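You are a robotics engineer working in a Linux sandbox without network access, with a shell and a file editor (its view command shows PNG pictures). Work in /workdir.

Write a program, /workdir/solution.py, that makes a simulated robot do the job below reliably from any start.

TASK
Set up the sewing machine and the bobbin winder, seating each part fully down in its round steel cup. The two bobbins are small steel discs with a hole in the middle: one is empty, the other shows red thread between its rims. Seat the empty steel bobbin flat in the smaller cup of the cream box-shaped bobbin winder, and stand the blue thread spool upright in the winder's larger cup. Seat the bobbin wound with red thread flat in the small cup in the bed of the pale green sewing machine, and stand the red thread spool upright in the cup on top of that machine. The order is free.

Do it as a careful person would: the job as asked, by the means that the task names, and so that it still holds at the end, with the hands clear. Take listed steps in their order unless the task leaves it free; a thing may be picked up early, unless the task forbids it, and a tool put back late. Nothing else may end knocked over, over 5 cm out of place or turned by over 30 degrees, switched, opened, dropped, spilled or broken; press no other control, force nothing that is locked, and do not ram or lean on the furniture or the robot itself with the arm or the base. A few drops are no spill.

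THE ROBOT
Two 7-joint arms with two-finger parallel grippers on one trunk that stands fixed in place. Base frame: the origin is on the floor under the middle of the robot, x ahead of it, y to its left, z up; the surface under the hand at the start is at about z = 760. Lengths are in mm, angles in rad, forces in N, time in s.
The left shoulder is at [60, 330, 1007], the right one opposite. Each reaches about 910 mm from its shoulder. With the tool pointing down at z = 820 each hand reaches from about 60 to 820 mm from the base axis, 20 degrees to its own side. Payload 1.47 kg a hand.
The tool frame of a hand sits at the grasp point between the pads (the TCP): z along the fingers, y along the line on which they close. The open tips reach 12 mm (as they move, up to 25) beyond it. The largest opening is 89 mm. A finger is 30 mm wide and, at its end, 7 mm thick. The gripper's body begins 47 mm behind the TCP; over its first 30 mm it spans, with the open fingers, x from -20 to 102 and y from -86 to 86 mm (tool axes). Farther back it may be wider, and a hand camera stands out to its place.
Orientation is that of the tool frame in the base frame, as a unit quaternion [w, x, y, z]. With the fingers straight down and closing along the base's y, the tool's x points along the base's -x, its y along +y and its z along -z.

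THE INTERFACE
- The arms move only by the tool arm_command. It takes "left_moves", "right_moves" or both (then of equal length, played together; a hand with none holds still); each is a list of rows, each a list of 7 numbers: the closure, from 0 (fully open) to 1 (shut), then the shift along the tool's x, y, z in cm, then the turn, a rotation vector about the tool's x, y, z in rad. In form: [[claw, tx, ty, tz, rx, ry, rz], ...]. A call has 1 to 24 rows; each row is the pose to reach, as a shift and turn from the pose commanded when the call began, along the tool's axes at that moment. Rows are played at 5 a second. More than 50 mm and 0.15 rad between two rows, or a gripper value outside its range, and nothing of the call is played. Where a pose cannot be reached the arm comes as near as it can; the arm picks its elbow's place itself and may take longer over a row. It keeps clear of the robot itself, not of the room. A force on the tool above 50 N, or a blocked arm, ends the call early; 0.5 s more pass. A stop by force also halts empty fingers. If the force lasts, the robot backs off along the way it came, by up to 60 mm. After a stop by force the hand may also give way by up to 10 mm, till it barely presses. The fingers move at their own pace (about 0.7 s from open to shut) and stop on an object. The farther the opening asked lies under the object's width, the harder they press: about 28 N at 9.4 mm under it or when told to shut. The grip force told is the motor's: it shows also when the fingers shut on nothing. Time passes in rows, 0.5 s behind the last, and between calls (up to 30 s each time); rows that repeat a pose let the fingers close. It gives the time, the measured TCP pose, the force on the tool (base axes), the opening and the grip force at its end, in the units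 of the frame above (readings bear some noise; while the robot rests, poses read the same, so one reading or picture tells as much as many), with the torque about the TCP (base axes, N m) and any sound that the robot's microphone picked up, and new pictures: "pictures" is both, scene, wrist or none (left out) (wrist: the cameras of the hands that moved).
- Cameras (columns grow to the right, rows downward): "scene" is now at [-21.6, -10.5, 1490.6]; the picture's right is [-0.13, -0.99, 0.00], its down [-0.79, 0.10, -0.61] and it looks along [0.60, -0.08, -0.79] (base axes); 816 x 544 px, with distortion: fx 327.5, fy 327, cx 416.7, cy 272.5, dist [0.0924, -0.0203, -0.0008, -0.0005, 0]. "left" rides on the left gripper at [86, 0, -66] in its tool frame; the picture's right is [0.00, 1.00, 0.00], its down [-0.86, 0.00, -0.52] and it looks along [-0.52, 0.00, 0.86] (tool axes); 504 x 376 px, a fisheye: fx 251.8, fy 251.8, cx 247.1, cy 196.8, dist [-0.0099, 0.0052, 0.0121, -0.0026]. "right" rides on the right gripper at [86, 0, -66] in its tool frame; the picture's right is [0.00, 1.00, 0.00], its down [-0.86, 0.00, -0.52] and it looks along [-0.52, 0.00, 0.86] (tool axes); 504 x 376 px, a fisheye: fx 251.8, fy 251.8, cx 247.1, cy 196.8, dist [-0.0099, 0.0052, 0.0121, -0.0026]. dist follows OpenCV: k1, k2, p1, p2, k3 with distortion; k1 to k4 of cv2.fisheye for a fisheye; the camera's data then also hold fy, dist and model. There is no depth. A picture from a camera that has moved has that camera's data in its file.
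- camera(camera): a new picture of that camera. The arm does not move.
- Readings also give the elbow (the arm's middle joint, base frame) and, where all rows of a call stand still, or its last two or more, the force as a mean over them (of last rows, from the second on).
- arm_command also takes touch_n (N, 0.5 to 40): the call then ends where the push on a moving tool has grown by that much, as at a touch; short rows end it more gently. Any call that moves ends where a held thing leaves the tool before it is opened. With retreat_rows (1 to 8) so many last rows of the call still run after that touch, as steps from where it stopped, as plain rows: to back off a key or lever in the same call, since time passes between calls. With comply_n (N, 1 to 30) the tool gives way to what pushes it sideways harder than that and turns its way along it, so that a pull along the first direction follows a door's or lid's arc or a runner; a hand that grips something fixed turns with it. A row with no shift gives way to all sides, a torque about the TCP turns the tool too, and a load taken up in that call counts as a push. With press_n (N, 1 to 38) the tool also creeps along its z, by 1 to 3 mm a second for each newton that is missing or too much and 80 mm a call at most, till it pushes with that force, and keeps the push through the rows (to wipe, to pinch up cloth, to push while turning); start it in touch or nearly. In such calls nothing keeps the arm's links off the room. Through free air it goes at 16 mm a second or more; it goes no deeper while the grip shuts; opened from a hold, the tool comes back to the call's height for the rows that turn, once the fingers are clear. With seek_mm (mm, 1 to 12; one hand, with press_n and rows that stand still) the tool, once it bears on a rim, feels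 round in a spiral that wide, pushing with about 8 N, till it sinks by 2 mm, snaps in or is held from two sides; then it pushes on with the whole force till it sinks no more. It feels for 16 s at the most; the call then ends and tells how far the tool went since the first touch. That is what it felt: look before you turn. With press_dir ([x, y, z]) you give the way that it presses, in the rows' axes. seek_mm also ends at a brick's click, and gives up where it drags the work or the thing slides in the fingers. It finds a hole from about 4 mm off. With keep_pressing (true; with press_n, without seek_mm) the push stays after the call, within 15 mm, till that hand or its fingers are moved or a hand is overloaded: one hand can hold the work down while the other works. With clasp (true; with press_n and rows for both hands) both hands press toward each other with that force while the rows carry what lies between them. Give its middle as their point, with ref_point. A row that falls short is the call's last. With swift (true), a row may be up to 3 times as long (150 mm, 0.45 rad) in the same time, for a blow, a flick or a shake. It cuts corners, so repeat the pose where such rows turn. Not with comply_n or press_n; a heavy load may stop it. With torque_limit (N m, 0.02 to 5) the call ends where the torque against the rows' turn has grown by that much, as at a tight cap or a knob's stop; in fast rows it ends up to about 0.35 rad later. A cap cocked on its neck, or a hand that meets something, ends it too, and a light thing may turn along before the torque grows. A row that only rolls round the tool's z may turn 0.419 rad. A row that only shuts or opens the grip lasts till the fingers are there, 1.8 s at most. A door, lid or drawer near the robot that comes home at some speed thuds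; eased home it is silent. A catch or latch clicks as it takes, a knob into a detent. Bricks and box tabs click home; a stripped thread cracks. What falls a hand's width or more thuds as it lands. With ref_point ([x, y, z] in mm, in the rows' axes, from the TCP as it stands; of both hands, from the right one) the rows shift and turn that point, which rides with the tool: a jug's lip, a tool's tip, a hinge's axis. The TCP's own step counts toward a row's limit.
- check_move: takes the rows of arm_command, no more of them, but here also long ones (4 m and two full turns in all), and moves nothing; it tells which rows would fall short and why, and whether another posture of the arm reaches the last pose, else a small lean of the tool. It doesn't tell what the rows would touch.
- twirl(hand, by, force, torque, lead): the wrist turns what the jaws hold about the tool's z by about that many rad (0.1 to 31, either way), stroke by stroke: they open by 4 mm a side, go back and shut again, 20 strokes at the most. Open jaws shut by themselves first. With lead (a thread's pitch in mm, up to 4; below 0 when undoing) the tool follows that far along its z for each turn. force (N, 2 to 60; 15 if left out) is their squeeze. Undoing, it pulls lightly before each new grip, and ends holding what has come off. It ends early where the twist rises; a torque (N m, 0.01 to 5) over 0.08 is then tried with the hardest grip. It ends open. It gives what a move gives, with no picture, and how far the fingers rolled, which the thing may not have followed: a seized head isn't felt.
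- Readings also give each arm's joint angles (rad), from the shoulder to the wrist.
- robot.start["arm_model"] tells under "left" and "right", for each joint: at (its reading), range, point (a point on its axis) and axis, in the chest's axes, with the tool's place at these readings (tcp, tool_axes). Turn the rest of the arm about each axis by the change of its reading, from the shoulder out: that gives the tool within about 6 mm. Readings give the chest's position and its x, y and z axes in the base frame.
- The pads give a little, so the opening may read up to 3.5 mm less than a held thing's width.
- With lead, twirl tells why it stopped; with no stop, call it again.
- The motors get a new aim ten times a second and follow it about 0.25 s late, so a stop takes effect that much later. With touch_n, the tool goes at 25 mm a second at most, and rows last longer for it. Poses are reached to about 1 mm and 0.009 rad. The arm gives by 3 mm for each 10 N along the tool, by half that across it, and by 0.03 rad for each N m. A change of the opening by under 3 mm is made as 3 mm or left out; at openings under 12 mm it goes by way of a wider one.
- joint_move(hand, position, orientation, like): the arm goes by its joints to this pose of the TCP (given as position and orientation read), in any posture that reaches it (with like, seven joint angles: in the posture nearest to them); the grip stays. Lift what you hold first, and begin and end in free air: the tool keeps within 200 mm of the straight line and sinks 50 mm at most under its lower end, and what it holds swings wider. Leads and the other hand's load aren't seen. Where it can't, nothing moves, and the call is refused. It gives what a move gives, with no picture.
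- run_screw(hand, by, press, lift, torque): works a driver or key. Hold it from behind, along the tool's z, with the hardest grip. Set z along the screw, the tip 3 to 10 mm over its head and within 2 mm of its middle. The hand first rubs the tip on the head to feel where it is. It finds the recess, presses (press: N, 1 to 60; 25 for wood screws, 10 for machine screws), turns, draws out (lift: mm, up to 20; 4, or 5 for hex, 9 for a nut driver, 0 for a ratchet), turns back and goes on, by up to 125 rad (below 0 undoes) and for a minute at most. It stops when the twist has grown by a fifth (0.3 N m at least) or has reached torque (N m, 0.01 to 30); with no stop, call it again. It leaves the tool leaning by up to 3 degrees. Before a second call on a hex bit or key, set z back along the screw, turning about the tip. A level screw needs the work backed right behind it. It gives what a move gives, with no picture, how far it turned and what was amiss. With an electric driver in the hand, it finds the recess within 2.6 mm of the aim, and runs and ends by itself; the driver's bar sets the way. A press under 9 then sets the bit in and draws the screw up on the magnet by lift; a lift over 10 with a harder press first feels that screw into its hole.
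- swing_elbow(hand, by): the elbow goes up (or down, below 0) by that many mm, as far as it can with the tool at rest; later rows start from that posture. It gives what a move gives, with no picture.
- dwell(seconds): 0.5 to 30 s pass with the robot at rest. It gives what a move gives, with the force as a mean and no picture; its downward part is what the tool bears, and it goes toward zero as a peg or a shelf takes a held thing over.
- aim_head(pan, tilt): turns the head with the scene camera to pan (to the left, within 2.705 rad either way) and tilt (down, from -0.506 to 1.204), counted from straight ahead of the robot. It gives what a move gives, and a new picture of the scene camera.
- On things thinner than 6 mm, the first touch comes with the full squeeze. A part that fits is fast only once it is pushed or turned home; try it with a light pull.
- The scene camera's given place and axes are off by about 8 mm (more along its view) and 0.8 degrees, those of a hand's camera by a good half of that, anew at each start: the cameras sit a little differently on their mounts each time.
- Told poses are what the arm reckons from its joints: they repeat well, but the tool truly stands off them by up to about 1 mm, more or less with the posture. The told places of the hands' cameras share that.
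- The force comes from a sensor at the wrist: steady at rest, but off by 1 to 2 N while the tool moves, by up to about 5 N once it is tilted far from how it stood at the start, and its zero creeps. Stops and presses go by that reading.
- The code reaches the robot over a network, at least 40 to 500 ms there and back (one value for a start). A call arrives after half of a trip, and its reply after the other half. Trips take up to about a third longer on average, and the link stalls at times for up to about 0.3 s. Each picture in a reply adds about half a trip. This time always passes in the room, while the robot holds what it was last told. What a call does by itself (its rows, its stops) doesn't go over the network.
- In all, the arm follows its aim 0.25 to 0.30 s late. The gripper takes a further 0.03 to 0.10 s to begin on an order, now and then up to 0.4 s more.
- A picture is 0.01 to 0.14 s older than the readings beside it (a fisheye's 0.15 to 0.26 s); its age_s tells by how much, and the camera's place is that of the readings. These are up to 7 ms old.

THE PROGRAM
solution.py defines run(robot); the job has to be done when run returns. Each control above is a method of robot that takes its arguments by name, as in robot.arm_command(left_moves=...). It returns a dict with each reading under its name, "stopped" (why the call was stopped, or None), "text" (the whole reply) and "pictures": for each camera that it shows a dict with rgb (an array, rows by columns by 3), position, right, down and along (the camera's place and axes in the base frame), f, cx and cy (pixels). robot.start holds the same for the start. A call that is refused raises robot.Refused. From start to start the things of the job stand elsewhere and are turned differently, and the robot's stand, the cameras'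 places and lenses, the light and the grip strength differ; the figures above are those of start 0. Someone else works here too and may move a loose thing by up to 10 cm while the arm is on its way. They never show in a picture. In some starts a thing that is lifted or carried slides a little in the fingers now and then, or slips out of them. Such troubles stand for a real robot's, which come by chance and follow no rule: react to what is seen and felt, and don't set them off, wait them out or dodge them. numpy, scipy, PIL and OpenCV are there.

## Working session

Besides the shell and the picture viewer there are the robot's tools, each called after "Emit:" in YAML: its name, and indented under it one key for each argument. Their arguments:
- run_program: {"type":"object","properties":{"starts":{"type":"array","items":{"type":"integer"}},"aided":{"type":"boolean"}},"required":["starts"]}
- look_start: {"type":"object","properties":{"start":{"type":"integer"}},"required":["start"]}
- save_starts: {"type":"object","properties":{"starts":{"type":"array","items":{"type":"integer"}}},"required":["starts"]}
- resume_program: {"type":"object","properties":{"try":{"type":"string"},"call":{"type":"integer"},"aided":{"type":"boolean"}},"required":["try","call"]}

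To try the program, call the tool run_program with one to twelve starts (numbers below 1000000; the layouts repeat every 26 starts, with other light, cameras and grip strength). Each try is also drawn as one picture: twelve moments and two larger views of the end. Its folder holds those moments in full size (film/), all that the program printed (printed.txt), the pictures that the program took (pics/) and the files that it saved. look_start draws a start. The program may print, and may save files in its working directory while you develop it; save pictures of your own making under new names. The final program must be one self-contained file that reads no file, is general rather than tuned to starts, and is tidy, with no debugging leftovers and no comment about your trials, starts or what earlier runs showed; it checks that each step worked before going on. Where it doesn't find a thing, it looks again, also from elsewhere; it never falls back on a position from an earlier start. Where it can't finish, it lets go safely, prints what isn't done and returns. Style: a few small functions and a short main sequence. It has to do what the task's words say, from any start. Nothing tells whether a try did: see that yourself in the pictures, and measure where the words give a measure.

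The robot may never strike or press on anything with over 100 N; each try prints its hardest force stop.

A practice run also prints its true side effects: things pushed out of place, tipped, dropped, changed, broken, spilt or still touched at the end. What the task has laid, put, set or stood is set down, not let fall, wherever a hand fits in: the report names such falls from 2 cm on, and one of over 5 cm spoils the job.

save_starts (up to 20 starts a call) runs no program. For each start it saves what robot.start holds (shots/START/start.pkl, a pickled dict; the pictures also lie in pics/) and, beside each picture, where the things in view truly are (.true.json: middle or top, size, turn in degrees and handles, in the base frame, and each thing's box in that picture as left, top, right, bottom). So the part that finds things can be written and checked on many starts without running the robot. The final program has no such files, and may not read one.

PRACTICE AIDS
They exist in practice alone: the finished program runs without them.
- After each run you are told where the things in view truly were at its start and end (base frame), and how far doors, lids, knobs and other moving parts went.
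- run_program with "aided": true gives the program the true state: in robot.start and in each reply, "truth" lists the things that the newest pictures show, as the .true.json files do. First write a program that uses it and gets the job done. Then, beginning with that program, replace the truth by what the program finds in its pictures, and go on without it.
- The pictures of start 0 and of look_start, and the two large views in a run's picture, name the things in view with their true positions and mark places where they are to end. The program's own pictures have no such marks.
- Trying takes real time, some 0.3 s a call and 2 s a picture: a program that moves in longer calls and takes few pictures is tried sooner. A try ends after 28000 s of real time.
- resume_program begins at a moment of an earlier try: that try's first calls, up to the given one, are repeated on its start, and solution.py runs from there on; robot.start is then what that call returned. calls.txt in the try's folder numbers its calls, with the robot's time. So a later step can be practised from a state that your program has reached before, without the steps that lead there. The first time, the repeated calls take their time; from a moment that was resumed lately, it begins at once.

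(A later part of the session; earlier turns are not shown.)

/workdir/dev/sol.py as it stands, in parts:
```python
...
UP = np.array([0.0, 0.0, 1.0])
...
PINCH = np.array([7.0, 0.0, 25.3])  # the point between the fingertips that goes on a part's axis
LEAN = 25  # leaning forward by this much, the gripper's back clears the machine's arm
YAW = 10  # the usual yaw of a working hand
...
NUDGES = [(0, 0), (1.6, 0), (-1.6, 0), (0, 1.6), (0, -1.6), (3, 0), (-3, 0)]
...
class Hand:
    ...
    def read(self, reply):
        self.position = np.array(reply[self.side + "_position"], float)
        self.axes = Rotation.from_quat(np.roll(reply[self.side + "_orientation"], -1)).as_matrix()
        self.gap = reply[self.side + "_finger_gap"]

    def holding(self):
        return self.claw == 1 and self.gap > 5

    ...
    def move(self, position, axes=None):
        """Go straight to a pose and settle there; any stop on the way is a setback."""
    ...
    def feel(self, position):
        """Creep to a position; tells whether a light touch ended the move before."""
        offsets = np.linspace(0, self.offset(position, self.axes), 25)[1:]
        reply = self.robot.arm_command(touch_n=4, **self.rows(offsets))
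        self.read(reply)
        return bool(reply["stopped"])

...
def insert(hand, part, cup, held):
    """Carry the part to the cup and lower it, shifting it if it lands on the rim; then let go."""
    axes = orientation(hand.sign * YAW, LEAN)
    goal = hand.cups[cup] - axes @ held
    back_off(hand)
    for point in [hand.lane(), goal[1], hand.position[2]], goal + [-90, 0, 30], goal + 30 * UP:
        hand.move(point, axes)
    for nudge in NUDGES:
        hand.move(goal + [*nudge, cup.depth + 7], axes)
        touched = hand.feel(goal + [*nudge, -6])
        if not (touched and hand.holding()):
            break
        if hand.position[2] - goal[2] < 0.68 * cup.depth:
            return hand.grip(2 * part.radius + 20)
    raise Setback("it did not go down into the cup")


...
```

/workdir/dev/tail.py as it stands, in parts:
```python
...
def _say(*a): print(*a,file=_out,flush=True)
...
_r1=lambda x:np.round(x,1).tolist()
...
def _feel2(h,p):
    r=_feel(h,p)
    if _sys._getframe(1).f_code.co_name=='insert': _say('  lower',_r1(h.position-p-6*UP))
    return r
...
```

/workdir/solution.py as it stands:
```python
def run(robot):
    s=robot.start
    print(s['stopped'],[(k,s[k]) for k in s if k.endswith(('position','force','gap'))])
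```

```bash
cd /workdir; grep -l "STOP" runs/01[123]*/dev.txt; grep -h -B2 -A3 "STOP" runs/01[123]*/dev.txt | cut -c1-220; ls runs/019_start102/pics | wc -l;  ls runs/019_start102/pics | head -5; cat runs/019_start102/pics/$(ls runs/019_start102/pics | grep json | head -1) | head -c 800
```

```text
runs/013_start19/dev.txt
runs/013_start31/dev.txt
runs/013_start33/dev.txt
runs/013_start36/dev.txt
runs/013_start37/dev.txt
runs/013_start38/dev.txt
runs/013_start39/dev.txt
runs/013_start40/dev.txt
runs/013_start41/dev.txt
runs/013_start42/dev.txt
  found [0.4, 0.3, 0.0]
  pick 0.49 [16.0, -0.0, 44.1] 32.0 call 44
  STOP call 50 stopped in row 13 (left hand): the force on the tool changed by as much as was asked; the commanded pose now lies on the row's line, as far along as t [551.5, 9.3, 849.6] [0.0, -0.4, 0.1]
  lower [0.0, -0.2, -0.1]
  search 2 0.52 [-0.3, -0.4, -0.0] tilt 1 0
  seated True [-0.4, -0.6, 0.0]
--
  found [0.5, -1.1, 0.0]
  pick 0.53 [15.3, 0.0, 43.5] 31.7 call 133
  STOP call 139 stopped in row 12 (right hand): the force on the tool changed by as much as was asked; the commanded pose now lies on the row's line, as far along as  [572.8, -340.1, 1074.5] [-0.3, 0.7, 0.3]
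  lower [0.1, -0.3, 0.6]
  search 2 0.54 [1.7, -0.7, 0.0] tilt 1 0
  seated True [0.4, -0.1, 0.0]
--
  found [-0.5, 0.0, 0.0]
  pick 0.4 [9.6, -0.0, 31.3] 19.5 call 186
  STOP call 192 stopped in row 7 (left hand): the force on the tool changed by as much as was asked; the commanded pose now lies on the row's line, as far along as th [552.1, 89.9, 842.3] [-0.2, -0.3, 0.2]
  lower [0.9, -0.1, 5.9]
  STOP call 194 stopped in row 5 (left hand): the force on the tool changed by as much as was asked; the commanded pose now lies on the row's line, as far along as th [552.0, 89.9, 842.1] [-0.2, -0.3, 0.0]
  lower [-0.8, -0.1, 5.7]
  STOP call 196 stopped in row 9 (left hand): the force on the tool changed by as much as was asked; the commanded pose now lies on the row's line, as far along as th [550.0, 90.0, 839.1] [-0.2, -0.6, 0.2]
  lower [0.4, -0.0, 2.7]
--
  found [1.4, -0.2, 0.0]
  pick 0.5 [15.7, -0.0, 43.8] 31.7 call 44
  STOP call 50 stopped in row 12 (left hand): the force on the tool changed by as much as was asked; the commanded pose now lies on the row's line, as far along as t [652.7, 10.9, 849.8] [1.1, 0.5, 0.0]
  lower [0.5, 0.6, 0.5]
  search 2 0.51 [-1.0, 0.1, 1.7] tilt 2 0
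  seated True [-0.0, 0.5, 0.0]
--
  found [0.8, 0.2, 0.0]
  pick 0.52 [15.2, -0.0, 44.3] 30.5 call 103
  STOP call 109 stopped in row 12 (right hand): the force on the tool changed by as much as was asked; the commanded pose now lies on the row's line, as far along as  [671.9, -340.3, 1074.8] [0.0, 0.2, -0.3]
  lower [0.1, -0.7, 0.2]
  search 2 0.53 [-0.7, 0.0, 0.3] tilt 2 0
  seated True [0.1, -1.0, 0.0]
--
  found [1.1, 0.7, 0.0]
  pick 0.48 [9.7, 0.0, 30.9] 20.4 call 156
  STOP call 162 stopped in row 9 (left hand): the force on the tool changed by as much as was asked; the commanded pose now lies on the row's line, as far along as th [653.0, 90.6, 839.8] [0.9, 0.8, 0.6]
  lower [0.6, -0.0, 3.7]
  search 2 0.52 [-0.0, 1.0, 0.2] tilt 1 0
  seated True [-1.3, 0.7, 0.0]
--
  found [0.0, 0.6, 0.0]
  pick 0.45 [9.3, -0.0, 32.3] 20.9 call 209
  STOP call 215 stopped in row 9 (right hand): the force on the tool changed by as much as was asked; the commanded pose now lies on the row's line, as far along as t [610.1, -288.4, 847.9] [0.7, -0.1, 0.2]
  lower [0.7, 0.2, 1.7]
  search 2 0.50 [0.1, -0.3, -0.1] tilt 0 0
  seated True [0.4, 0.3, 0.0]
--
  found [0.2, 0.1, 0.0]
  pick 0.49 [15.4, 0.0, 43.0] 30.0 call 44
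  STOP call 50 stopped in row 12 (left hand): the force on the tool changed by as much as was asked; the commanded pose now lies on the row's line, as far along as t [599.8, 58.8, 848.7] [0.2, -0.1, 0.6]
  lower [-0.3, 0.1, 0.2]
  search 2 0.50 [-1.2, -0.7, 0.4] tilt 1 0
  seated True [-0.9, -0.0, 0.0]
--
  found [0.6, 0.2, 0.0]
  pick 0.49 [15.8, -0.0, 43.6] 31.9 call 103
  STOP call 110 stopped in row 12 (right hand): the force on the tool changed by as much as was asked; the commanded pose now lies on the row's line, as far along as  [622.5, -289.4, 1074.3] [-0.1, 0.3, 1.3]
  lower [0.3, -0.1, 0.1]
  search 2 0.49 [-1.1, -0.3, 0.5] tilt 3 0
  seated True [0.0, -0.3, 0.0]
--
  found [-0.5, -0.6, 0.0]
  pick 0.4 [10.2, -0.0, 31.7] 20.5 call 157
  STOP call 163 stopped in row 9 (left hand): the force on the tool changed by as much as was asked; the commanded pose now lies on the row's line, as far along as th [601.3, 139.0, 839.0] [0.2, -0.2, 0.7]
  lower [0.9, 0.2, 2.0]
  search 2 0.49 [-1.0, -0.9, 0.1] tilt 1 0
  seated True [0.4, -0.4, 0.0]
--
  found [0.4, 0.3, 0.0]
  pick 0.41 [10.0, 0.0, 31.3] 19.8 call 210
  STOP call 216 stopped in row 8 (right hand): the force on the tool changed by as much as was asked; the commanded pose now lies on the row's line, as far along as t [560.6, -239.0, 847.5] [0.0, 0.3, 1.0]
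  lower [0.4, -0.2, 1.9]
  search 2 0.49 [0.4, -0.3, -0.1] tilt 4 0
  seated True [0.0, -0.3, 0.0]
--
  found [1.2, 0.9, 0.0]
  pick 0.54 [15.4, -0.0, 44.0] 31.6 call 44
  STOP call 50 stopped in row 13 (left hand): the force on the tool changed by as much as was asked; the commanded pose now lies on the row's line, as far along as t [600.4, 107.3, 849.0] [0.7, -0.6, -0.2]
  lower [0.6, -0.6, -0.4]
  search 2 0.56 [-0.3, -1.6, -0.1] tilt 1 0
  seated True [0.2, -0.4, 0.0]
--
  found [0.7, 0.4, 0.0]
  pick 0.52 [15.2, -0.0, 43.8] 31.2 call 103
  STOP call 110 stopped in row 12 (right hand): the force on the tool changed by as much as was asked; the commanded pose now lies on the row's line, as far along as  [621.5, -238.6, 1073.9] [0.2, 0.2, 1.0]
  lower [0.3, 0.0, -0.2]
  search 2 0.51 [0.1, 1.4, 0.8] tilt 1 0
  seated True [-0.1, 0.5, 0.0]
--
  found [-0.1, -0.8, 0.0]
  pick 0.39 [10.5, 0.0, 31.7] 19.6 call 157
  STOP call 164 stopped in row 9 (left hand): the force on the tool changed by as much as was asked; the commanded pose now lies on the row's line, as far along as th [601.5, 188.6, 838.9] [0.3, -0.7, 0.2]
  lower [0.5, 0.4, 1.7]
  search 2 0.48 [-0.2, -0.7, 0.1] tilt 6 0
  seated True [-0.4, 0.5, 0.0]
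--
  found [-0.3, 0.3, 0.0]
  pick 0.41 [9.5, -0.0, 32.0] 19.6 call 211
  STOP call 218 stopped in row 8 (right hand): the force on the tool passed its limit at 50 N (the readings are from after the stop); the commanded pose is now the me [558.1, -188.0, 847.5] [0.0, -0.2, 1.2]
  lower [-0.9, 0.2, 1.5]
  search 2 0.47 [0.2, 1.0, -0.5] tilt 2 0
  seated True [-0.2, 0.8, 0.0]
--
  found [0.3, 0.3, 0.0]
  pick 0.49 [15.0, -0.0, 43.4] 31.6 call 44
  STOP call 50 stopped in row 11 (left hand): the force on the tool changed by as much as was asked; the commanded pose now lies on the row's line, as far along as t [600.7, 59.6, 849.0] [0.3, 0.2, 0.5]
  lower [0.4, -0.1, 0.3]
  search 2 0.53 [-0.4, 0.1, 0.4] tilt 2 0
  seated True [0.2, 0.3, 0.0]
--
  found [0.2, 0.3, 0.0]
  pick 0.55 [15.5, 0.0, 43.2] 30.4 call 103
  STOP call 109 stopped in row 12 (right hand): the force on the tool changed by as much as was asked; the commanded pose now lies on the row's line, as far along as  [622.1, -289.0, 1074.0] [0.1, 0.4, 0.5]
  lower [0.2, 0.3, 0.3]
  search 2 0.54 [-0.4, 1.1, 0.6] tilt 2 0
  seated True [-0.2, 0.7, 0.0]
--
  found [-0.1, 0.4, 0.0]
  pick 0.49 [9.8, -0.0, 31.3] 19.5 call 156
  STOP call 162 stopped in row 8 (left hand): the force on the tool changed by as much as was asked; the commanded pose now lies on the row's line, as far along as th [601.5, 140.5, 839.5] [0.0, -0.2, 0.9]
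  lower [0.5, 0.4, 3.0]
  search 2 0.52 [-0.0, 0.5, -0.2] tilt 1 0
  seated True [0.4, 0.5, 0.0]
--
  found [0.1, -0.2, 0.0]
  pick 0.48 [15.7, -0.0, 43.4] 31.5 call 44
  STOP call 50 stopped in row 12 (left hand): the force on the tool changed by as much as was asked; the commanded pose now lies on the row's line, as far along as t [552.0, 9.8, 849.0] [0.3, 0.1, 0.4]
  lower [0.2, -0.1, 0.0]
  search 2 0.49 [1.4, 0.2, -0.0] tilt 2 0
  seated True [1.1, 0.4, 0.0]
--
  found [1.7, -0.0, 0.0]
  pick 0.52 [15.0, -0.0, 43.7] 31.5 call 103
  STOP call 110 stopped in row 12 (right hand): the force on the tool changed by as much as was asked; the commanded pose now lies on the row's line, as far along as  [572.3, -340.2, 1074.1] [-0.4, 1.2, 0.4]
  lower [-0.0, -0.1, 0.1]
  search 2 0.55 [-0.4, -1.1, 1.0] tilt 1 0
  seated True [-0.1, -0.2, 0.0]
--
  found [0.2, 0.2, 0.0]
  pick 0.4 [10.0, 0.0, 32.2] 20.5 call 157
  STOP call 164 stopped in row 8 (left hand): the force on the tool changed by as much as was asked; the commanded pose now lies on the row's line, as far along as th [551.8, 89.3, 839.8] [0.1, -0.1, 0.2]
  lower [0.2, -0.4, 2.4]
  search 2 0.44 [-0.3, 0.2, -0.3] tilt 5 0
  seated True [0.6, 0.1, 0.0]
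--
  found [1.6, -0.2, 0.0]
  pick 0.41 [9.9, 0.0, 31.5] 20.0 call 211
  STOP call 218 stopped in row 8 (right hand): the force on the tool changed by as much as was asked; the commanded pose now lies on the row's line, as far along as t [510.9, -290.0, 848.1] [-0.3, 0.5, 1.2]
  lower [-0.1, -0.2, 2.4]
  search 2 0.50 [0.7, -0.4, 0.3] tilt 1 0
  seated True [0.6, 1.1, 0.0]
--
  found [0.4, 0.6, 0.0]
  pick 0.52 [15.3, 0.0, 44.0] 31.3 call 44
  STOP call 50 stopped in row 13 (left hand): the force on the tool changed by as much as was asked; the commanded pose now lies on the row's line, as far along as t [601.0, 59.3, 849.7] [-0.3, 0.1, 0.3]
  lower [0.0, -0.7, 0.3]
  search 2 0.55 [0.9, 0.5, -0.4] tilt 1 0
  seated True [-0.1, -0.5, 0.0]
--
  found [1.0, 0.4, 0.0]
  pick 0.47 [15.8, 0.0, 43.5] 32.1 call 103
  STOP call 109 stopped in row 12 (right hand): the force on the tool changed by as much as was asked; the commanded pose now lies on the row's line, as far along as  [622.3, -288.8, 1073.9] [-0.1, 0.3, 1.0]
  lower [-0.2, 0.1, -0.2]
  search 2 0.51 [-0.5, 1.3, 0.0] tilt 2 0
  seated True [-0.4, 0.7, 0.0]
--
  found [-39.7, -270.8, 4.2]
  pick 0.32 [6.7, -0.0, 27.0] 20.0 call 156
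  STOP call 160 stopped in row 14 (left hand): the force on the tool changed by as much as was asked; the commanded pose now lies on the row's line, as far along as t [455.1, 210.4, 790.8] [-0.4, 0.0, 0.6]
  set_down [455.2, 210.3, 790.9] call 161
  search 2 0.15 [155.6, -65.2, 47.7] tilt 86 0
  cup 0.89 [0.4, 0.7]
--
  search 2 0.39 [1.3, 0.6, -0.4] tilt 1 0
  found [1.1, 0.5, 0.0]
  STOP call 197 stopped in row 7 (left hand): the force on the tool changed by as much as was asked; the commanded pose now lies on the row's line, as far along as th [453.0, 216.3, 799.4] [-0.3, -0.5, 0.2]
  pick SETBACK the fingers met something
  search 2 0.16 [153.0, -68.3, 49.1] tilt 86 0
  cup 0.89 [0.8, 0.6]
--
  found [0.3, 0.7, 0.0]
  pick 0.42 [10.3, -0.0, 32.1] 19.2 call 348
  STOP call 350 stopped in row 5 (left hand): the held thing left the tool; the commanded pose is now the measured one [474.9, 139.3, 833.2] [-0.4, 0.0, -0.1]
  insert SETBACK stopped in row 5 (left hand): the held thing left the tool; the comman
  search 2 0.16 [139.5, -24.8, 50.8] tilt 85 0
  cup 0.84 [0.8, 0.9]
--
  found [0.3, 0.5, 0.0]
  pick 0.49 [9.3, 0.0, 31.7] 20.8 call 387
  STOP call 393 stopped in row 8 (left hand): the force on the tool changed by as much as was asked; the commanded pose now lies on the row's line, as far along as th [601.2, 140.0, 839.6] [-0.9, -0.2, 0.4]
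  lower [0.3, -0.0, 2.9]
  search 2 0.51 [0.3, 0.4, -0.4] tilt 1 0
  seated True [0.1, 0.4, 0.0]
--
  found [-0.2, -0.3, 0.0]
  pick 0.52 [15.5, -0.0, 43.7] 29.6 call 44
  STOP call 51 stopped in row 13 (left hand): the force on the tool changed by as much as was asked; the commanded pose now lies on the row's line, as far along as t [550.9, 58.6, 849.1] [0.4, -0.1, 0.2]
  lower [0.5, -0.5, -0.1]
  search 2 0.51 [-0.2, -0.9, -0.2] tilt 1 0
  seated True [0.8, -0.7, 0.0]
--
  found [0.4, 0.1, 0.0]
  pick 0.55 [15.0, -0.0, 43.1] 29.6 call 104
  STOP call 111 stopped in row 12 (right hand): the force on the tool changed by as much as was asked; the commanded pose now lies on the row's line, as far along as  [571.4, -289.6, 1073.4] [-0.3, 0.3, 0.8]
  lower [0.2, 0.1, -0.0]
  search 2 0.56 [1.1, 0.1, 0.1] tilt 1 0
  seated True [0.1, 0.6, 0.0]
--
  found [-0.8, -0.1, 0.0]
  pick 0.42 [10.2, -0.0, 31.9] 20.7 call 158
  STOP call 164 stopped in row 8 (left hand): the force on the tool changed by as much as was asked; the commanded pose now lies on the row's line, as far along as th [551.7, 139.0, 839.2] [0.7, -0.3, 0.3]
  lower [0.6, -0.0, 2.0]
  search 2 0.49 [0.2, -1.1, -0.1] tilt 8 0
  seated True [0.6, 0.2, 0.0]
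--
  found [0.4, 0.2, 0.0]
  pick 0.48 [15.7, 0.0, 43.4] 31.7 call 44
  STOP call 50 stopped in row 12 (left hand): the force on the tool changed by as much as was asked; the commanded pose now lies on the row's line, as far along as t [601.7, 109.6, 849.1] [0.1, -0.1, 0.2]
  lower [0.4, -0.3, 0.1]
  search 2 0.49 [0.5, 0.6, 0.0] tilt 1 0
  seated True [0.8, -0.1, 0.0]
--
  found [0.6, -0.4, 0.0]
  pick 0.51 [15.4, 0.0, 43.3] 32.0 call 103
  STOP call 109 stopped in row 13 (right hand): the force on the tool changed by as much as was asked; the commanded pose now lies on the row's line, as far along as  [622.2, -240.6, 1073.7] [-0.1, 0.5, 0.8]
  lower [0.1, -0.2, -0.0]
  search 2 0.53 [0.4, -0.4, 0.1] tilt 2 0
  seated True [-0.3, 0.5, 0.0]
--
  found [-0.2, 0.3, 0.0]
  pick 0.34 [10.1, 0.0, 31.8] 20.9 call 156
  STOP call 162 stopped in row 9 (left hand): the force on the tool changed by as much as was asked; the commanded pose now lies on the row's line, as far along as th [601.4, 189.6, 839.1] [0.3, -0.2, 0.5]
  lower [0.3, -0.2, 2.0]
  search 2 0.45 [-0.3, 0.7, -0.5] tilt 1 0
  seated True [-0.1, -0.1, 0.0]
--
  found [-0.2, 0.0, 0.0]
  pick 0.54 [15.2, 0.0, 43.6] 31.7 call 44
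  STOP call 50 stopped in row 12 (left hand): the force on the tool changed by as much as was asked; the commanded pose now lies on the row's line, as far along as t [600.1, 110.4, 849.0] [-0.1, -0.6, 1.0]
  lower [0.4, 0.4, 0.1]
  search 2 0.51 [-1.7, 1.4, 0.4] tilt 2 0
  seated True [0.2, 0.7, 0.0]
--
  found [0.7, -0.2, 0.0]
  pick 0.51 [15.6, 0.0, 42.9] 29.9 call 103
  STOP call 109 stopped in row 13 (right hand): the force on the tool changed by as much as was asked; the commanded pose now lies on the row's line, as far along as  [622.3, -239.6, 1073.6] [-0.8, -0.5, 0.6]
  lower [-0.0, 0.0, 0.1]
  search 2 0.47 [-0.1, 1.0, 0.1] tilt 2 0
  seated True [0.2, 0.9, 0.0]
--
  found [-0.7, 0.6, 0.0]
  pick 0.41 [9.5, 0.0, 32.2] 20.8 call 156
  STOP call 162 stopped in row 9 (left hand): the force on the tool changed by as much as was asked; the commanded pose now lies on the row's line, as far along as th [599.5, 190.3, 838.8] [0.1, 0.2, 1.0]
  lower [0.3, 0.3, 1.6]
  search 2 0.50 [-2.1, 0.1, 0.4] tilt 3 0
  seated True [-0.6, 0.6, 0.0]
--
  found [-0.3, 0.5, 0.0]
  pick 0.45 [9.7, 0.0, 31.8] 20.0 call 209
  STOP call 215 stopped in row 9 (right hand): the force on the tool changed by as much as was asked; the commanded pose now lies on the row's line, as far along as t [559.0, -189.1, 847.4] [-0.5, -1.2, -0.1]
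  lower [-0.1, 0.2, 1.5]
  search 2 0.42 [-0.2, 0.9, 0.4] tilt 5 0
  seated True [0.3, 0.5, 0.0]
176
000_left.json
000_left.png
000_right.json
000_right.png
000_scene.json
{"position": [223.4, 79.3, 1335.2], "right": [-0.0004, 1.0, 0.0012], "down": [0.8563, -0.0002, 0.5166], "along": [0.5166, 0.0013, -0.8562], "f": 251.8, "cx": 247.1, "cy": 196.8, "fy": 251.8, "dist": [-0.0099, 0.0052, 0.0121, -0.0026], "model": "fisheye", "age_s": 0.175}
```

Emit:
resume_program:
  try: "019_start102"
  call: 248
  aided: true

```text
start 102: the program ran to its end; ended at 462 s after 0 calls; force stops 1, the hardest at 50 N; side effects: sewer is still touched; bobbin is still touched; picture: runs/024_start102/film.png
truly, at the start (base frame, mm): bare steel bobbin middle [463.0, 161.0, 766.0], turned 23.0 degrees; bobbin winder's chuck top [605.0, 90.0, 804.0], turned -90.0 degrees; blue thread spool middle [473.0, 300.0, 781.0], turned -97.0 degrees; bobbin winder's spool cup top [605.0, 10.0, 803.0], turned -90.0 degrees; red bobbin middle [411.0, -167.0, 766.0], turned -142.0 degrees; sewing machine's bobbin cup top [564.0, -290.0, 813.0], turned -90.0 degrees; red thread spool middle [498.0, -468.0, 781.0], turned 82.0 degrees; sewing machine's spool cup top [626.0, -340.0, 1028.0], turned -90.0 degrees; button press lever middle [629.0, 298.0, 1082.0], turned to 0.0 degrees (shut 0.0, open 66.0)
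truly, at the end (base frame, mm): bare steel bobbin middle [605.0, 90.0, 810.0], turned 27.0 degrees; bobbin winder's chuck top [605.0, 90.0, 804.0], turned -90.0 degrees; blue thread spool middle [605.0, 11.0, 824.0], turned -98.0 degrees; bobbin winder's spool cup top [605.0, 10.0, 803.0], turned -90.0 degrees; red bobbin middle [564.0, -290.0, 819.0], turned -126.0 degrees; sewing machine's bobbin cup top [564.0, -290.0, 813.0], turned -90.0 degrees; red thread spool middle [626.0, -340.0, 1049.0], turned 82.0 degrees; sewing machine's spool cup top [626.0, -340.0, 1028.0], turned -90.0 degrees; sewing machine middle [626.0, -330.0, 899.0], turned -90.0 degrees; sewing machine needle bar middle [614.0, -198.0, 880.0], slid to 0.3 (shut 0.0, open 15.0); sewing machine presser foot middle [628.0, -198.0, 852.0], slid to 16.0 (shut 0.0, open 16.0); sewing machine sew key middle [586.0, -198.0, 925.0], slid to -0.0 (shut 0.0, open 2.0); sewing machine foot lifter middle [626.0, -152.0, 943.0], turned to 40.0 degrees (shut 0.0, open 40.0); sewing machine switch middle [568.0, -470.0, 850.0], turned to -7.0 degrees (shut -7.0, open 7.0); sewing machine hand wheel middle [626.0, -536.0, 970.0], turned to 0.0 degrees (shut 0.0, open 180.0); denim patch middle [432.0, -18.0, 763.0], its own corners [[519.0, -70.0, 763.0], [505.0, 47.0, 765.0], [348.0, 32.0, 763.0], [362.0, -85.0, 763.0]], 100% lying open
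truly, parts that move: button press lever turns from 0 (shut) to 66 (open) degrees: 0 at the start, 0 to 0 on the way, 0 at the end; sewing machine needle bar slides from 0 (shut) to 15 (open) mm: 0.3 at the start, 0.3 to 0.3 on the way, 0.3 at the end; sewing machine presser foot slides from 0 (shut) to 16 (open) mm: 16 at the start, 16 to 16 on the way, 16 at the end; sewing machine sew key slides from 0 (shut) to 2 (open) mm: -0 at the start, -0 to -0 on the way, -0 at the end; sewing machine foot lifter turns from 0 (shut) to 40 (open) degrees: 40 at the start, 40 to 40 on the way, 40 at the end; sewing machine switch turns from -7 (shut) to 7 (open) degrees: -7 at the start, -7 to -7 on the way, -7 at the end; sewing machine hand wheel turns from 0 (shut) to 180 (open) degrees: 0 at the start, 0 to 0 on the way, 0 at the end
stopped in row 19 (right hand): the force on the tool passed its limit at 50 N (the readings are from after the stop); the commanded pose is now the measured one [('left_position', [329.5, 330.2, 1199.1]), ('left_ft_force', [-1.1, -0.4, -0.5]), ('left_finger_gap', 88.7), ('left_grip_force', 0.0), ('right_position', [559.0, -288.5, 846.8]), ('right_ft_force', [-0.8, -0.1, 2.9]), ('right_finger_gap', 19.5), ('right_grip_force', 28.5), ('chest position', [0.2, -0.0, 1007.1])]
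```

```bash
cd /workdir && python3 - <<'EOF'
s=open('dev/sol.py').read()
def rep(a,b):
    global s
    assert s.count(a)==1,(s.count(a),a)
    s=s.replace(a,b)
rep('''    for nudge in NUDGES:
        hand.move(goal + [*nudge, cup.depth + 7], axes)
        touched = hand.feel(goal + [*nudge, -6])
        if not (touched and hand.holding()):
            break
        if hand.position[2] - goal[2] < 0.68 * cup.depth:
''','''    lowest = cup.depth - part.grip + OVERHANG  # any lower, the fingertips would meet the rim
    for nudge in NUDGES:
        hand.move(goal + [*nudge, cup.depth + 7], axes)
        touched = hand.feel(goal + [*nudge, lowest])
        if not hand.holding():
            break
        if not touched or hand.position[2] - goal[2] < 0.68 * cup.depth:
''')
rep('''LEAN = 25 ''','''OVERHANG = 4.4  # the leaning fingertips' corners lie at most this far below that point
LEAN = 25 ''')
open('dev/sol.py','w').write(s)
t=open('dev/tail.py').read()
t=t.replace("_say('  lower',_r1(h.position-p-6*UP))","_say('  lower',r,_r1(h.position-p))")
open('dev/tail.py','w').write(t)
EOF
cat dev/sol.py dev/tail.py dev/scramble.py > solution.py; python3 -c "import ast;ast.parse(open('solution.py').read())"
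```

```text
(no output)
```

Emit:
run_program:
  starts: [39,45,48,49,66,54]
  aided: true

```text
start 39: the program ran to its end; ended at 1688 s after 806 calls; force stops 0; side effects: none; picture: runs/025_start39/film.png
truly, at the start (base frame, mm): bare steel bobbin middle [455.0, 206.0, 766.0], turned -81.0 degrees; bobbin winder's chuck top [605.0, 140.0, 804.0], turned -90.0 degrees; blue thread spool middle [413.0, 406.0, 781.0], turned 112.0 degrees; bobbin winder's spool cup top [605.0, 60.0, 803.0], turned -90.0 degrees; red bobbin middle [411.0, -59.0, 766.0], turned -178.0 degrees; sewing machine's bobbin cup top [564.0, -240.0, 813.0], turned -90.0 degrees; red thread spool middle [326.0, -495.0, 781.0], turned 76.0 degrees; sewing machine's spool cup top [626.0, -290.0, 1028.0], turned -90.0 degrees; button press lever middle [629.0, 348.0, 1082.0], turned to 0.0 degrees (shut 0.0, open 66.0); sewing machine sew key middle [586.0, -148.0, 925.0], slid to -0.0 (shut 0.0, open 2.0); sewing machine foot lifter middle [626.0, -102.0, 943.0], turned to 40.0 degrees (shut 0.0, open 40.0)
truly, at the end (base frame, mm): bare steel bobbin middle [605.0, 141.0, 810.0], turned -83.0 degrees; bobbin winder's chuck top [605.0, 140.0, 804.0], turned -90.0 degrees; blue thread spool middle [605.0, 60.0, 824.0], turned 32.0 degrees; bobbin winder's spool cup top [605.0, 60.0, 803.0], turned -90.0 degrees; red bobbin middle [565.0, -240.0, 819.0], turned -75.0 degrees; sewing machine's bobbin cup top [564.0, -240.0, 813.0], turned -90.0 degrees; red thread spool middle [626.0, -290.0, 1049.0], turned 148.0 degrees; sewing machine's spool cup top [626.0, -290.0, 1028.0], turned -90.0 degrees; button press lever middle [629.0, 348.0, 1082.0],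 turned to 0.0 degrees (shut 0.0, open 66.0); sewing machine hand wheel middle [626.0, -486.0, 970.0], turned to 0.0 degrees (shut 0.0, open 180.0); sewing machine sew key middle [586.0, -148.0, 925.0], slid to -0.0 (shut 0.0, open 2.0); sewing machine switch middle [568.0, -420.0, 850.0], turned to -7.0 degrees (shut -7.0, open 7.0); sewing machine middle [626.0, -280.0, 899.0], turned -90.0 degrees
truly, parts that move: button press lever turns from 0 (shut) to 66 (open) degrees: 0 at the start, 0 to 0 on the way, 0 at the end; sewing machine sew key slides from 0 (shut) to 2 (open) mm: -0 at the start, -0 to -0 on the way, -0 at the end; sewing machine foot lifter turns from 0 (shut) to 40 (open) degrees: 40 at the start, 39.9 to 40 on the way, 39.9 at the end; sewing machine hand wheel turns from 0 (shut) to 180 (open) degrees: -0 at the start, -0 to -0 on the way, 0 at the end; sewing machine switch turns from -7 (shut) to 7 (open) degrees: -7 at the start, -7 to -7 on the way, -7 at the end; bobbin winder switch turns from -7 (shut) to 7 (open) degrees: -7 at the start, -7 to -7 on the way, -7 at the end; bobbin winder spindle turns from 0 (shut) to 90 (open) degrees: -0 at the start, -0 to -0 on the way, -0 at the end; button press ram slides from 0 (shut) to 76 (open) mm: 0 at the start, 0 to 0 on the way, 0 at the end
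blue thread spool: it slipped out of the fingers
red thread spool: it has moved
red thread spool: it has moved
All four parts are seated.

start 45: the program ran to its end; ended at 2151 s after 1103 calls; force stops 0; side effects: none; picture: runs/025_start45/film.png
truly, at the start (base frame, mm): bare steel bobbin middle [405.0, 186.0, 766.0], turned -63.0 degrees; bobbin winder's chuck top [555.0, 90.0, 804.0], turned -90.0 degrees; blue thread spool middle [383.0, 72.0, 781.0], turned 54.0 degrees; bobbin winder's spool cup top [555.0, 10.0, 803.0], turned -90.0 degrees; red bobbin middle [363.0, -254.0, 766.0], turned -83.0 degrees; sewing machine's bobbin cup top [514.0, -290.0, 813.0], turned -90.0 degrees; red thread spool middle [274.0, -486.0, 781.0], turned 87.0 degrees; sewing machine's spool cup top [576.0, -340.0, 1028.0], turned -90.0 degrees; button press lever middle [579.0, 298.0, 1082.0], turned to 0.0 degrees (shut 0.0, open 66.0); sewing machine sew key middle [536.0, -198.0, 925.0], slid to -0.0 (shut 0.0, open 2.0)
truly, at the end (base frame, mm): bare steel bobbin middle [405.0, 186.0, 766.0], turned -63.0 degrees; bobbin winder's chuck top [555.0, 90.0, 804.0], turned -90.0 degrees; blue thread spool middle [505.0, 214.0, 775.0], turned -115.0 degrees; bobbin winder's spool cup top [555.0, 10.0, 803.0], turned -90.0 degrees; red bobbin middle [514.0, -290.0, 819.0], turned 148.0 degrees; sewing machine's bobbin cup top [514.0, -290.0, 813.0], turned -90.0 degrees; red thread spool middle [450.0, -246.0, 775.0], turned 144.0 degrees; sewing machine's spool cup top [576.0, -340.0, 1028.0], turned -90.0 degrees; button press lever middle [579.0, 298.0, 1082.0], turned to 0.0 degrees (shut 0.0, open 66.0); button blank middle [536.0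, 440.0, 763.0], turned 90.0 degrees; button press ram middle [651.0, 329.0, 937.0], slid to 0.0 (shut 0.0, open 76.0); bobbin winder spindle middle [555.0, 90.0, 804.0], turned to -0.0 degrees (shut 0.0, open 90.0); button blank middle [586.0, 440.0, 763.0], turned 90.0 degrees; bobbin winder switch middle [497.0, 50.0, 780.0], turned to -7.0 degrees (shut -7.0, open 7.0); bobbin winder middle [545.0, 50.0, 787.0], turned -90.0 degrees; red wool cake middle [356.0, 600.0, 790.0], turned -90.0 degrees
truly, parts that move: button press lever turns from 0 (shut) to 66 (open) degrees: 0 at the start, 0 to 0 on the way, 0 at the end; sewing machine sew key slides from 0 (shut) to 2 (open) mm: -0 at the start, -0 to -0 on the way, -0 at the end; button press ram slides from 0 (shut) to 76 (open) mm: 0 at the start, 0 to 0 on the way, 0 at the end; sewing machine hand wheel turns from 0 (shut) to 180 (open) degrees: -0 at the start, -0 to -0 on the way, -0 at the end; sewing machine foot lifter turns from 0 (shut) to 40 (open) degrees: 40 at the start, 39.8 to 40 on the way, 39.8 at the end; sewing machine switch turns from -7 (shut) to 7 (open) degrees: -7 at the start, -7 to -7 on the way, -7 at the end; sewing machine presser foot slides from 0 (shut) to 16 (open) mm: 16 at the start, 15.9 to 16 on the way, 15.9 at the end; bobbin winder spindle turns from 0 (shut) to 90 (open) degrees: -0 at the start, -0 to -0 on the way, -0 at the end
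blue thread spool: the cups were not found
red thread spool: the fingers met something
red thread spool: it has moved
red thread spool: the fingers met something
red thread spool: it has moved
red thread spool: it has moved
red thread spool: it has moved
red thread spool: it has moved
red thread spool: it has moved
empty bobbin: the cups were not found
blue thread spool: the cups were not found
red thread spool: the fingers met something
red thread spool: it has moved
red thread spool: it has moved
red thread spool: it has moved
red thread spool: the fingers met something
red thread spool: the fingers met something
red thread spool: it has moved
red thread spool: it has moved
empty bobbin: the cups were not found
Not done: blue thread spool in the winder's larger cup; red thread spool in the cup on top of the machine; empty bobbin in the winder's smaller cup

start 48: the program ran to its end; ended at 1739 s after 1526 calls; force stops 0; side effects: none; picture: runs/025_start48/film.png
truly, at the start (base frame, mm): bare steel bobbin middle [504.0, 207.0, 766.0], turned 14.0 degrees; bobbin winder's chuck top [605.0, 90.0, 804.0], turned -90.0 degrees; blue thread spool middle [464.0, 358.0, 781.0], turned -40.0 degrees; bobbin winder's spool cup top [605.0, 10.0, 803.0], turned -90.0 degrees; red bobbin middle [436.0, -109.0, 766.0], turned 133.0 degrees; sewing machine's bobbin cup top [564.0, -290.0, 813.0], turned -90.0 degrees; red thread spool middle [448.0, -480.0, 781.0], turned -164.0 degrees; sewing machine's spool cup top [626.0, -340.0, 1028.0], turned -90.0 degrees; button press lever middle [629.0, 298.0, 1082.0], turned to 0.0 degrees (shut 0.0, open 66.0); sewing machine sew key middle [586.0, -198.0, 925.0], slid to -0.0 (shut 0.0, open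 2.0); sewing machine foot lifter middle [626.0, -152.0, 943.0], turned to 40.0 degrees (shut 0.0, open 40.0)
truly, at the end (base frame, mm): bare steel bobbin middle [504.0, 207.0, 766.0], turned 14.0 degrees; bobbin winder's chuck top [605.0, 90.0, 804.0], turned -90.0 degrees; blue thread spool middle [485.0, 297.0, 775.0], turned 77.0 degrees; bobbin winder's spool cup top [605.0, 10.0, 803.0], turned -90.0 degrees; red bobbin middle [565.0, -291.0, 819.0], turned -122.0 degrees; sewing machine's bobbin cup top [564.0, -290.0, 813.0], turned -90.0 degrees; red thread spool middle [626.0, -340.0, 1049.0], turned -71.0 degrees; sewing machine's spool cup top [626.0, -340.0, 1028.0], turned -90.0 degrees; button press lever middle [629.0, 298.0, 1082.0], turned to 0.0 degrees (shut 0.0, open 66.0); button blank middle [586.0, 440.0, 763.0], turned 90.0 degrees; button press ram middle [701.0, 329.0, 937.0], slid to 0.0 (shut 0.0, open 76.0); bobbin winder spindle middle [605.0, 90.0, 804.0], turned to -0.0 degrees (shut 0.0, open 90.0); bobbin winder switch middle [547.0, 50.0, 780.0], turned to -7.0 degrees (shut -7.0, open 7.0); red wool cake middle [406.0, 600.0, 790.0], turned -90.0 degrees; button blank middle [636.0, 440.0, 763.0], turned 90.0 degrees; denim patch middle [432.0, -18.0, 763.0], its own corners [[519.0, -70.0, 763.0], [505.0, 47.0, 765.0], [348.0, 32.0, 763.0], [362.0, -85.0, 763.0]], 100% lying open
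truly, parts that move: button press lever turns from 0 (shut) to 66 (open) degrees: 0 at the start, 0 to 0 on the way, 0 at the end; sewing machine sew key slides from 0 (shut) to 2 (open) mm: -0 at the start, -0 to -0 on the way, -0 at the end; sewing machine foot lifter turns from 0 (shut) to 40 (open) degrees: 40 at the start, 40 to 40 on the way, 40 at the end; sewing machine hand wheel turns from 0 (shut) to 180 (open) degrees: -0 at the start, -0 to -0 on the way, 0 at the end; sewing machine switch turns from -7 (shut) to 7 (open) degrees: -7 at the start, -7 to -7 on the way, -7 at the end; bobbin winder spindle turns from 0 (shut) to 90 (open) degrees: -0 at the start, -0 to -0 on the way, -0 at the end; button press ram slides from 0 (shut) to 76 (open) mm: 0 at the start, 0 to 0 on the way, 0 at the end; bobbin winder switch turns from -7 (shut) to 7 (open) degrees: -7 at the start, -7 to -7 on the way, -7 at the end
blue thread spool: the winder's larger cup is not where it was seen
blue thread spool: the winder's larger cup is not where it was seen
blue thread spool: the winder's larger cup is not where it was seen
blue thread spool: the winder's larger cup is not where it was seen
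blue thread spool: the winder's larger cup is not where it was seen
blue thread spool: the winder's larger cup is not where it was seen
blue thread spool: the winder's larger cup is not where it was seen
blue thread spool: the winder's larger cup is not where it was seen
red thread spool: it has moved
empty bobbin: the winder's smaller cup is not where it was seen
empty bobbin: the winder's smaller cup is not where it was seen
empty bobbin: the winder's smaller cup is not where it was seen
empty bobbin: the winder's smaller cup is not where it was seen
empty bobbin: the winder's smaller cup is not where it was seen
empty bobbin: the winder's smaller cup is not where it was seen
empty bobbin: the winder's smaller cup is not where it was seen
empty bobbin: the winder's smaller cup is not where it was seen
blue thread spool: the winder's larger cup is not where it was seen
blue thread spool: the winder's larger cup is not where it was seen
blue thread spool: the winder's larger cup is not where it was seen
blue thread spool: the winder's larger cup is not where it was seen
blue thread spool: the winder's larger cup is not where it was seen
blue thread spool: the winder's larger cup is not where it was seen
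blue thread spool: the winder's larger cup is not where it was seen
blue thread spool: the winder's larger cup is not where it was seen
empty bobbin: the winder's smaller cup is not where it was seen
empty bobbin: the winder's smaller cup is not where it was seen
empty bobbin: the winder's smaller cup is not where it was seen
empty bobbin: the winder's smaller cup is not where it was seen
empty bobbin: the winder's smaller cup is not where it was seen
empty bobbin: the winder's smaller cup is not where it was seen
empty bobbin: the winder's smaller cup is not where it was seen
empty bobbin: the winder's smaller cup is not where it was seen
Not done: blue thread spool in the winder's larger cup; empty bobbin in the winder's smaller cup

start 49: the program ran to its end; ended at 1723 s after 1029 calls; force stops 0; side effects: none; picture: runs/025_start49/film.png
truly, at the start (base frame, mm): bare steel bobbin middle [502.0, 181.0, 766.0], turned -128.0 degrees; bobbin winder's chuck top [655.0, 90.0, 804.0], turned -90.0 degrees; blue thread spool middle [521.0, 285.0, 781.0], turned 7.0 degrees; bobbin winder's spool cup top [655.0, 10.0, 803.0], turned -90.0 degrees; red bobbin middle [458.0, -169.0, 766.0], turned -5.0 degrees; sewing machine's bobbin cup top [614.0, -290.0, 813.0], turned -90.0 degrees; red thread spool middle [413.0, -196.0, 781.0], turned 84.0 degrees; sewing machine's spool cup top [676.0, -340.0, 1028.0], turned -90.0 degrees; sewing machine sew key middle [636.0, -198.0, 925.0], slid to -0.0 (shut 0.0, open 2.0)
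truly, at the end (base frame, mm): bare steel bobbin middle [655.0, 90.0, 810.0], turned -130.0 degrees; bobbin winder's chuck top [655.0, 90.0, 804.0], turned -90.0 degrees; blue thread spool middle [655.0, 10.0, 824.0], turned -60.0 degrees; bobbin winder's spool cup top [655.0, 10.0, 803.0], turned -90.0 degrees; red bobbin middle [614.0, -289.0, 819.0], turned 170.0 degrees; sewing machine's bobbin cup top [614.0, -290.0, 813.0], turned -90.0 degrees; red thread spool middle [677.0, -339.0, 1049.0], turned -168.0 degrees; sewing machine's spool cup top [676.0, -340.0, 1028.0], turned -90.0 degrees; button press lever middle [679.0, 298.0, 1082.0], turned to 0.0 degrees (shut 0.0, open 66.0); sewing machine sew key middle [636.0, -198.0, 925.0], slid to -0.0 (shut 0.0, open 2.0)
truly, parts that move: sewing machine sew key slides from 0 (shut) to 2 (open) mm: -0 at the start, -0 to -0 on the way, -0 at the end; button press lever turns from 0 (shut) to 66 (open) degrees: 0 at the start, 0 to 0 on the way, 0 at the end; bobbin winder switch turns from -7 (shut) to 7 (open) degrees: -7 at the start, -7 to -7 on the way, -7 at the end; bobbin winder spindle turns from 0 (shut) to 90 (open) degrees: -0 at the start, -0 to -0 on the way, -0 at the end; button press ram slides from 0 (shut) to 76 (open) mm: 0 at the start, 0 to 0 on the way, 0 at the end; wool winder crank turns from 0 (shut) to 180 (open) degrees: 0 at the start, 0 to 0 on the way, 0 at the end; wool winder spindle turns from 0 (shut) to 90 (open) degrees: 0 at the start, 0 to 0 on the way, 0 at the end; sewing machine foot lifter turns from 0 (shut) to 40 (open) degrees: 40 at the start, 39.9 to 40 on the way, 39.9 at the end
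red thread spool: it has moved
red thread spool: it has moved
red thread spool: it has moved
red thread spool: it has moved
red thread spool: it has moved
red thread spool: it has moved
red thread spool: it has moved
red thread spool: it has moved
red thread spool: it has moved
All four parts are seated.

start 66: the program ran to its end; ended at 1378 s after 657 calls; force stops 0; side effects: none; picture: runs/025_start66/film.png
truly, at the start (base frame, mm): bare steel bobbin middle [426.0, 164.0, 766.0], turned -34.0 degrees; bobbin winder's chuck top [555.0, 140.0, 804.0], turned -90.0 degrees; blue thread spool middle [462.0, 311.0, 781.0], turned -11.0 degrees; bobbin winder's spool cup top [555.0, 60.0, 803.0], turned -90.0 degrees; red bobbin middle [404.0, -273.0, 766.0], turned 74.0 degrees; sewing machine's bobbin cup top [514.0, -240.0, 813.0], turned -90.0 degrees; red thread spool middle [403.0, -208.0, 781.0], turned -169.0 degrees; sewing machine's spool cup top [576.0, -290.0, 1028.0], turned -90.0 degrees; sewing machine sew key middle [536.0, -148.0, 925.0], slid to -0.0 (shut 0.0, open 2.0); sewing machine foot lifter middle [576.0, -102.0, 943.0], turned to 40.0 degrees (shut 0.0, open 40.0); button press lever middle [579.0, 348.0, 1082.0], turned to 0.0 degrees (shut 0.0, open 66.0); sewing machine middle [576.0, -280.0, 899.0], turned -90.0 degrees; sewing machine presser foot middle [578.0, -148.0, 852.0], slid to 16.0 (shut 0.0, open 16.0)
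truly, at the end (base frame, mm): bare steel bobbin middle [555.0, 141.0, 810.0], turned -33.0 degrees; bobbin winder's chuck top [555.0, 140.0, 804.0], turned -90.0 degrees; blue thread spool middle [556.0, 60.0, 824.0], turned -100.0 degrees; bobbin winder's spool cup top [555.0, 60.0, 803.0], turned -90.0 degrees; red bobbin middle [515.0, -240.0, 819.0], turned 70.0 degrees; sewing machine's bobbin cup top [514.0, -240.0, 813.0], turned -90.0 degrees; red thread spool middle [576.0, -290.0, 1049.0], turned -167.0 degrees; sewing machine's spool cup top [576.0, -290.0, 1028.0], turned -90.0 degrees; button press lever middle [579.0, 348.0, 1082.0], turned to 0.0 degrees (shut 0.0, open 66.0); sewing machine hand wheel middle [576.0, -486.0, 970.0], turned to 0.0 degrees (shut 0.0, open 180.0); sewing machine sew key middle [536.0, -148.0, 925.0], slid to -0.0 (shut 0.0, open 2.0); sewing machine middle [576.0, -280.0, 899.0], turned -90.0 degrees; sewing machine switch middle [518.0, -420.0, 850.0], turned to -7.0 degrees (shut -7.0, open 7.0); sewing machine foot lifter middle [576.0, -102.0, 943.0], turned to 40.0 degrees (shut 0.0, open 40.0); button press ram middle [651.0, 379.0, 937.0], slid to 0.0 (shut 0.0, open 76.0); sewing machine presser foot middle [578.0, -148.0, 852.0], slid to 16.0 (shut 0.0, open 16.0)
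truly, parts that move: sewing machine sew key slides from 0 (shut) to 2 (open) mm: -0 at the start, -0 to -0 on the way, -0 at the end; sewing machine foot lifter turns from 0 (shut) to 40 (open) degrees: 40 at the start, 40 to 40 on the way, 40 at the end; button press lever turns from 0 (shut) to 66 (open) degrees: 0 at the start, 0 to 0 on the way, 0 at the end; sewing machine presser foot slides from 0 (shut) to 16 (open) mm: 16 at the start, 16 to 16 on the way, 16 at the end; button press ram slides from 0 (shut) to 76 (open) mm: 0 at the start, 0 to 0 on the way, 0 at the end; sewing machine hand wheel turns from 0 (shut) to 180 (open) degrees: -0 at the start, -0 to -0 on the way, 0 at the end; sewing machine switch turns from -7 (shut) to 7 (open) degrees: -7 at the start, -7 to -7 on the way, -7 at the end; bobbin winder spindle turns from 0 (shut) to 90 (open) degrees: -0 at the start, -0 to -0 on the way, 0 at the end
blue thread spool: it slipped out of the fingers
blue thread spool: it slipped out of the fingers
blue thread spool: it has moved
blue thread spool: it slipped out of the fingers
All four parts are seated.

start 54: the program ran to its end; ended at 943 s after 571 calls; force stops 0; side effects: none; picture: runs/025_start54/film.png
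truly, at the start (base frame, mm): bare steel bobbin middle [418.0, 287.0, 766.0], turned 52.0 degrees; bobbin winder's chuck top [555.0, 140.0, 804.0], turned -90.0 degrees; blue thread spool middle [380.0, 360.0, 781.0], turned 58.0 degrees; bobbin winder's spool cup top [555.0, 60.0, 803.0], turned -90.0 degrees; red bobbin middle [374.0, -119.0, 766.0], turned 58.0 degrees; sewing machine's bobbin cup top [514.0, -240.0, 813.0], turned -90.0 degrees; red thread spool middle [433.0, -102.0, 781.0], turned -20.0 degrees; sewing machine's spool cup top [576.0, -290.0, 1028.0], turned -90.0 degrees; button press lever middle [579.0, 348.0, 1082.0], turned to 0.0 degrees (shut 0.0, open 66.0); sewing machine sew key middle [536.0, -148.0, 925.0], slid to -0.0 (shut 0.0, open 2.0); sewing machine foot lifter middle [576.0, -103.0, 943.0], turned to 40.0 degrees (shut 0.0, open 40.0)
truly, at the end (base frame, mm): bare steel bobbin middle [556.0, 141.0, 810.0], turned 48.0 degrees; bobbin winder's chuck top [555.0, 140.0, 804.0], turned -90.0 degrees; blue thread spool middle [554.0, 60.0, 824.0], turned -12.0 degrees; bobbin winder's spool cup top [555.0, 60.0, 803.0], turned -90.0 degrees; red bobbin middle [514.0, -241.0, 819.0], turned 12.0 degrees; sewing machine's bobbin cup top [514.0, -240.0, 813.0], turned -90.0 degrees; red thread spool middle [576.0, -290.0, 1049.0], turned -33.0 degrees; sewing machine's spool cup top [576.0, -290.0, 1028.0], turned -90.0 degrees; button press lever middle [579.0, 348.0, 1082.0], turned to 0.0 degrees (shut 0.0, open 66.0); sewing machine hand wheel middle [576.0, -486.0, 970.0], turned to 0.0 degrees (shut 0.0, open 180.0); sewing machine sew key middle [536.0, -148.0, 925.0], slid to -0.0 (shut 0.0, open 2.0); button press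 ram middle [651.0, 379.0, 937.0], slid to 0.0 (shut 0.0, open 76.0); sewing machine middle [576.0, -280.0, 899.0], turned -90.0 degrees; sewing machine switch middle [518.0, -420.0, 850.0], turned to -7.0 degrees (shut -7.0, open 7.0); sewing machine foot lifter middle [576.0, -103.0, 943.0], turned to 40.0 degrees (shut 0.0, open 40.0); sewing machine needle bar middle [564.0, -148.0, 880.0], slid to 0.3 (shut 0.0, open 15.0)
truly, parts that move: button press lever turns from 0 (shut) to 66 (open) degrees: 0 at the start, 0 to 0 on the way, 0 at the end; sewing machine sew key slides from 0 (shut) to 2 (open) mm: -0 at the start, -0 to -0 on the way, -0 at the end; sewing machine foot lifter turns from 0 (shut) to 40 (open) degrees: 40 at the start, 40 to 40 on the way, 40 at the end; button press ram slides from 0 (shut) to 76 (open) mm: 0 at the start, 0 to 0 on the way, 0 at the end; sewing machine hand wheel turns from 0 (shut) to 180 (open) degrees: -0 at the start, -0 to -0 on the way, 0 at the end; sewing machine switch turns from -7 (shut) to 7 (open) degrees: -7 at the start, -7 to -7 on the way, -7 at the end; sewing machine needle bar slides from 0 (shut) to 15 (open) mm: 0.3 at the start, 0.3 to 0.3 on the way, 0.3 at the end; bobbin winder spindle turns from 0 (shut) to 90 (open) degrees: -0 at the start, -0 to -0 on the way, -0 at the end
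All four parts are seated.
```

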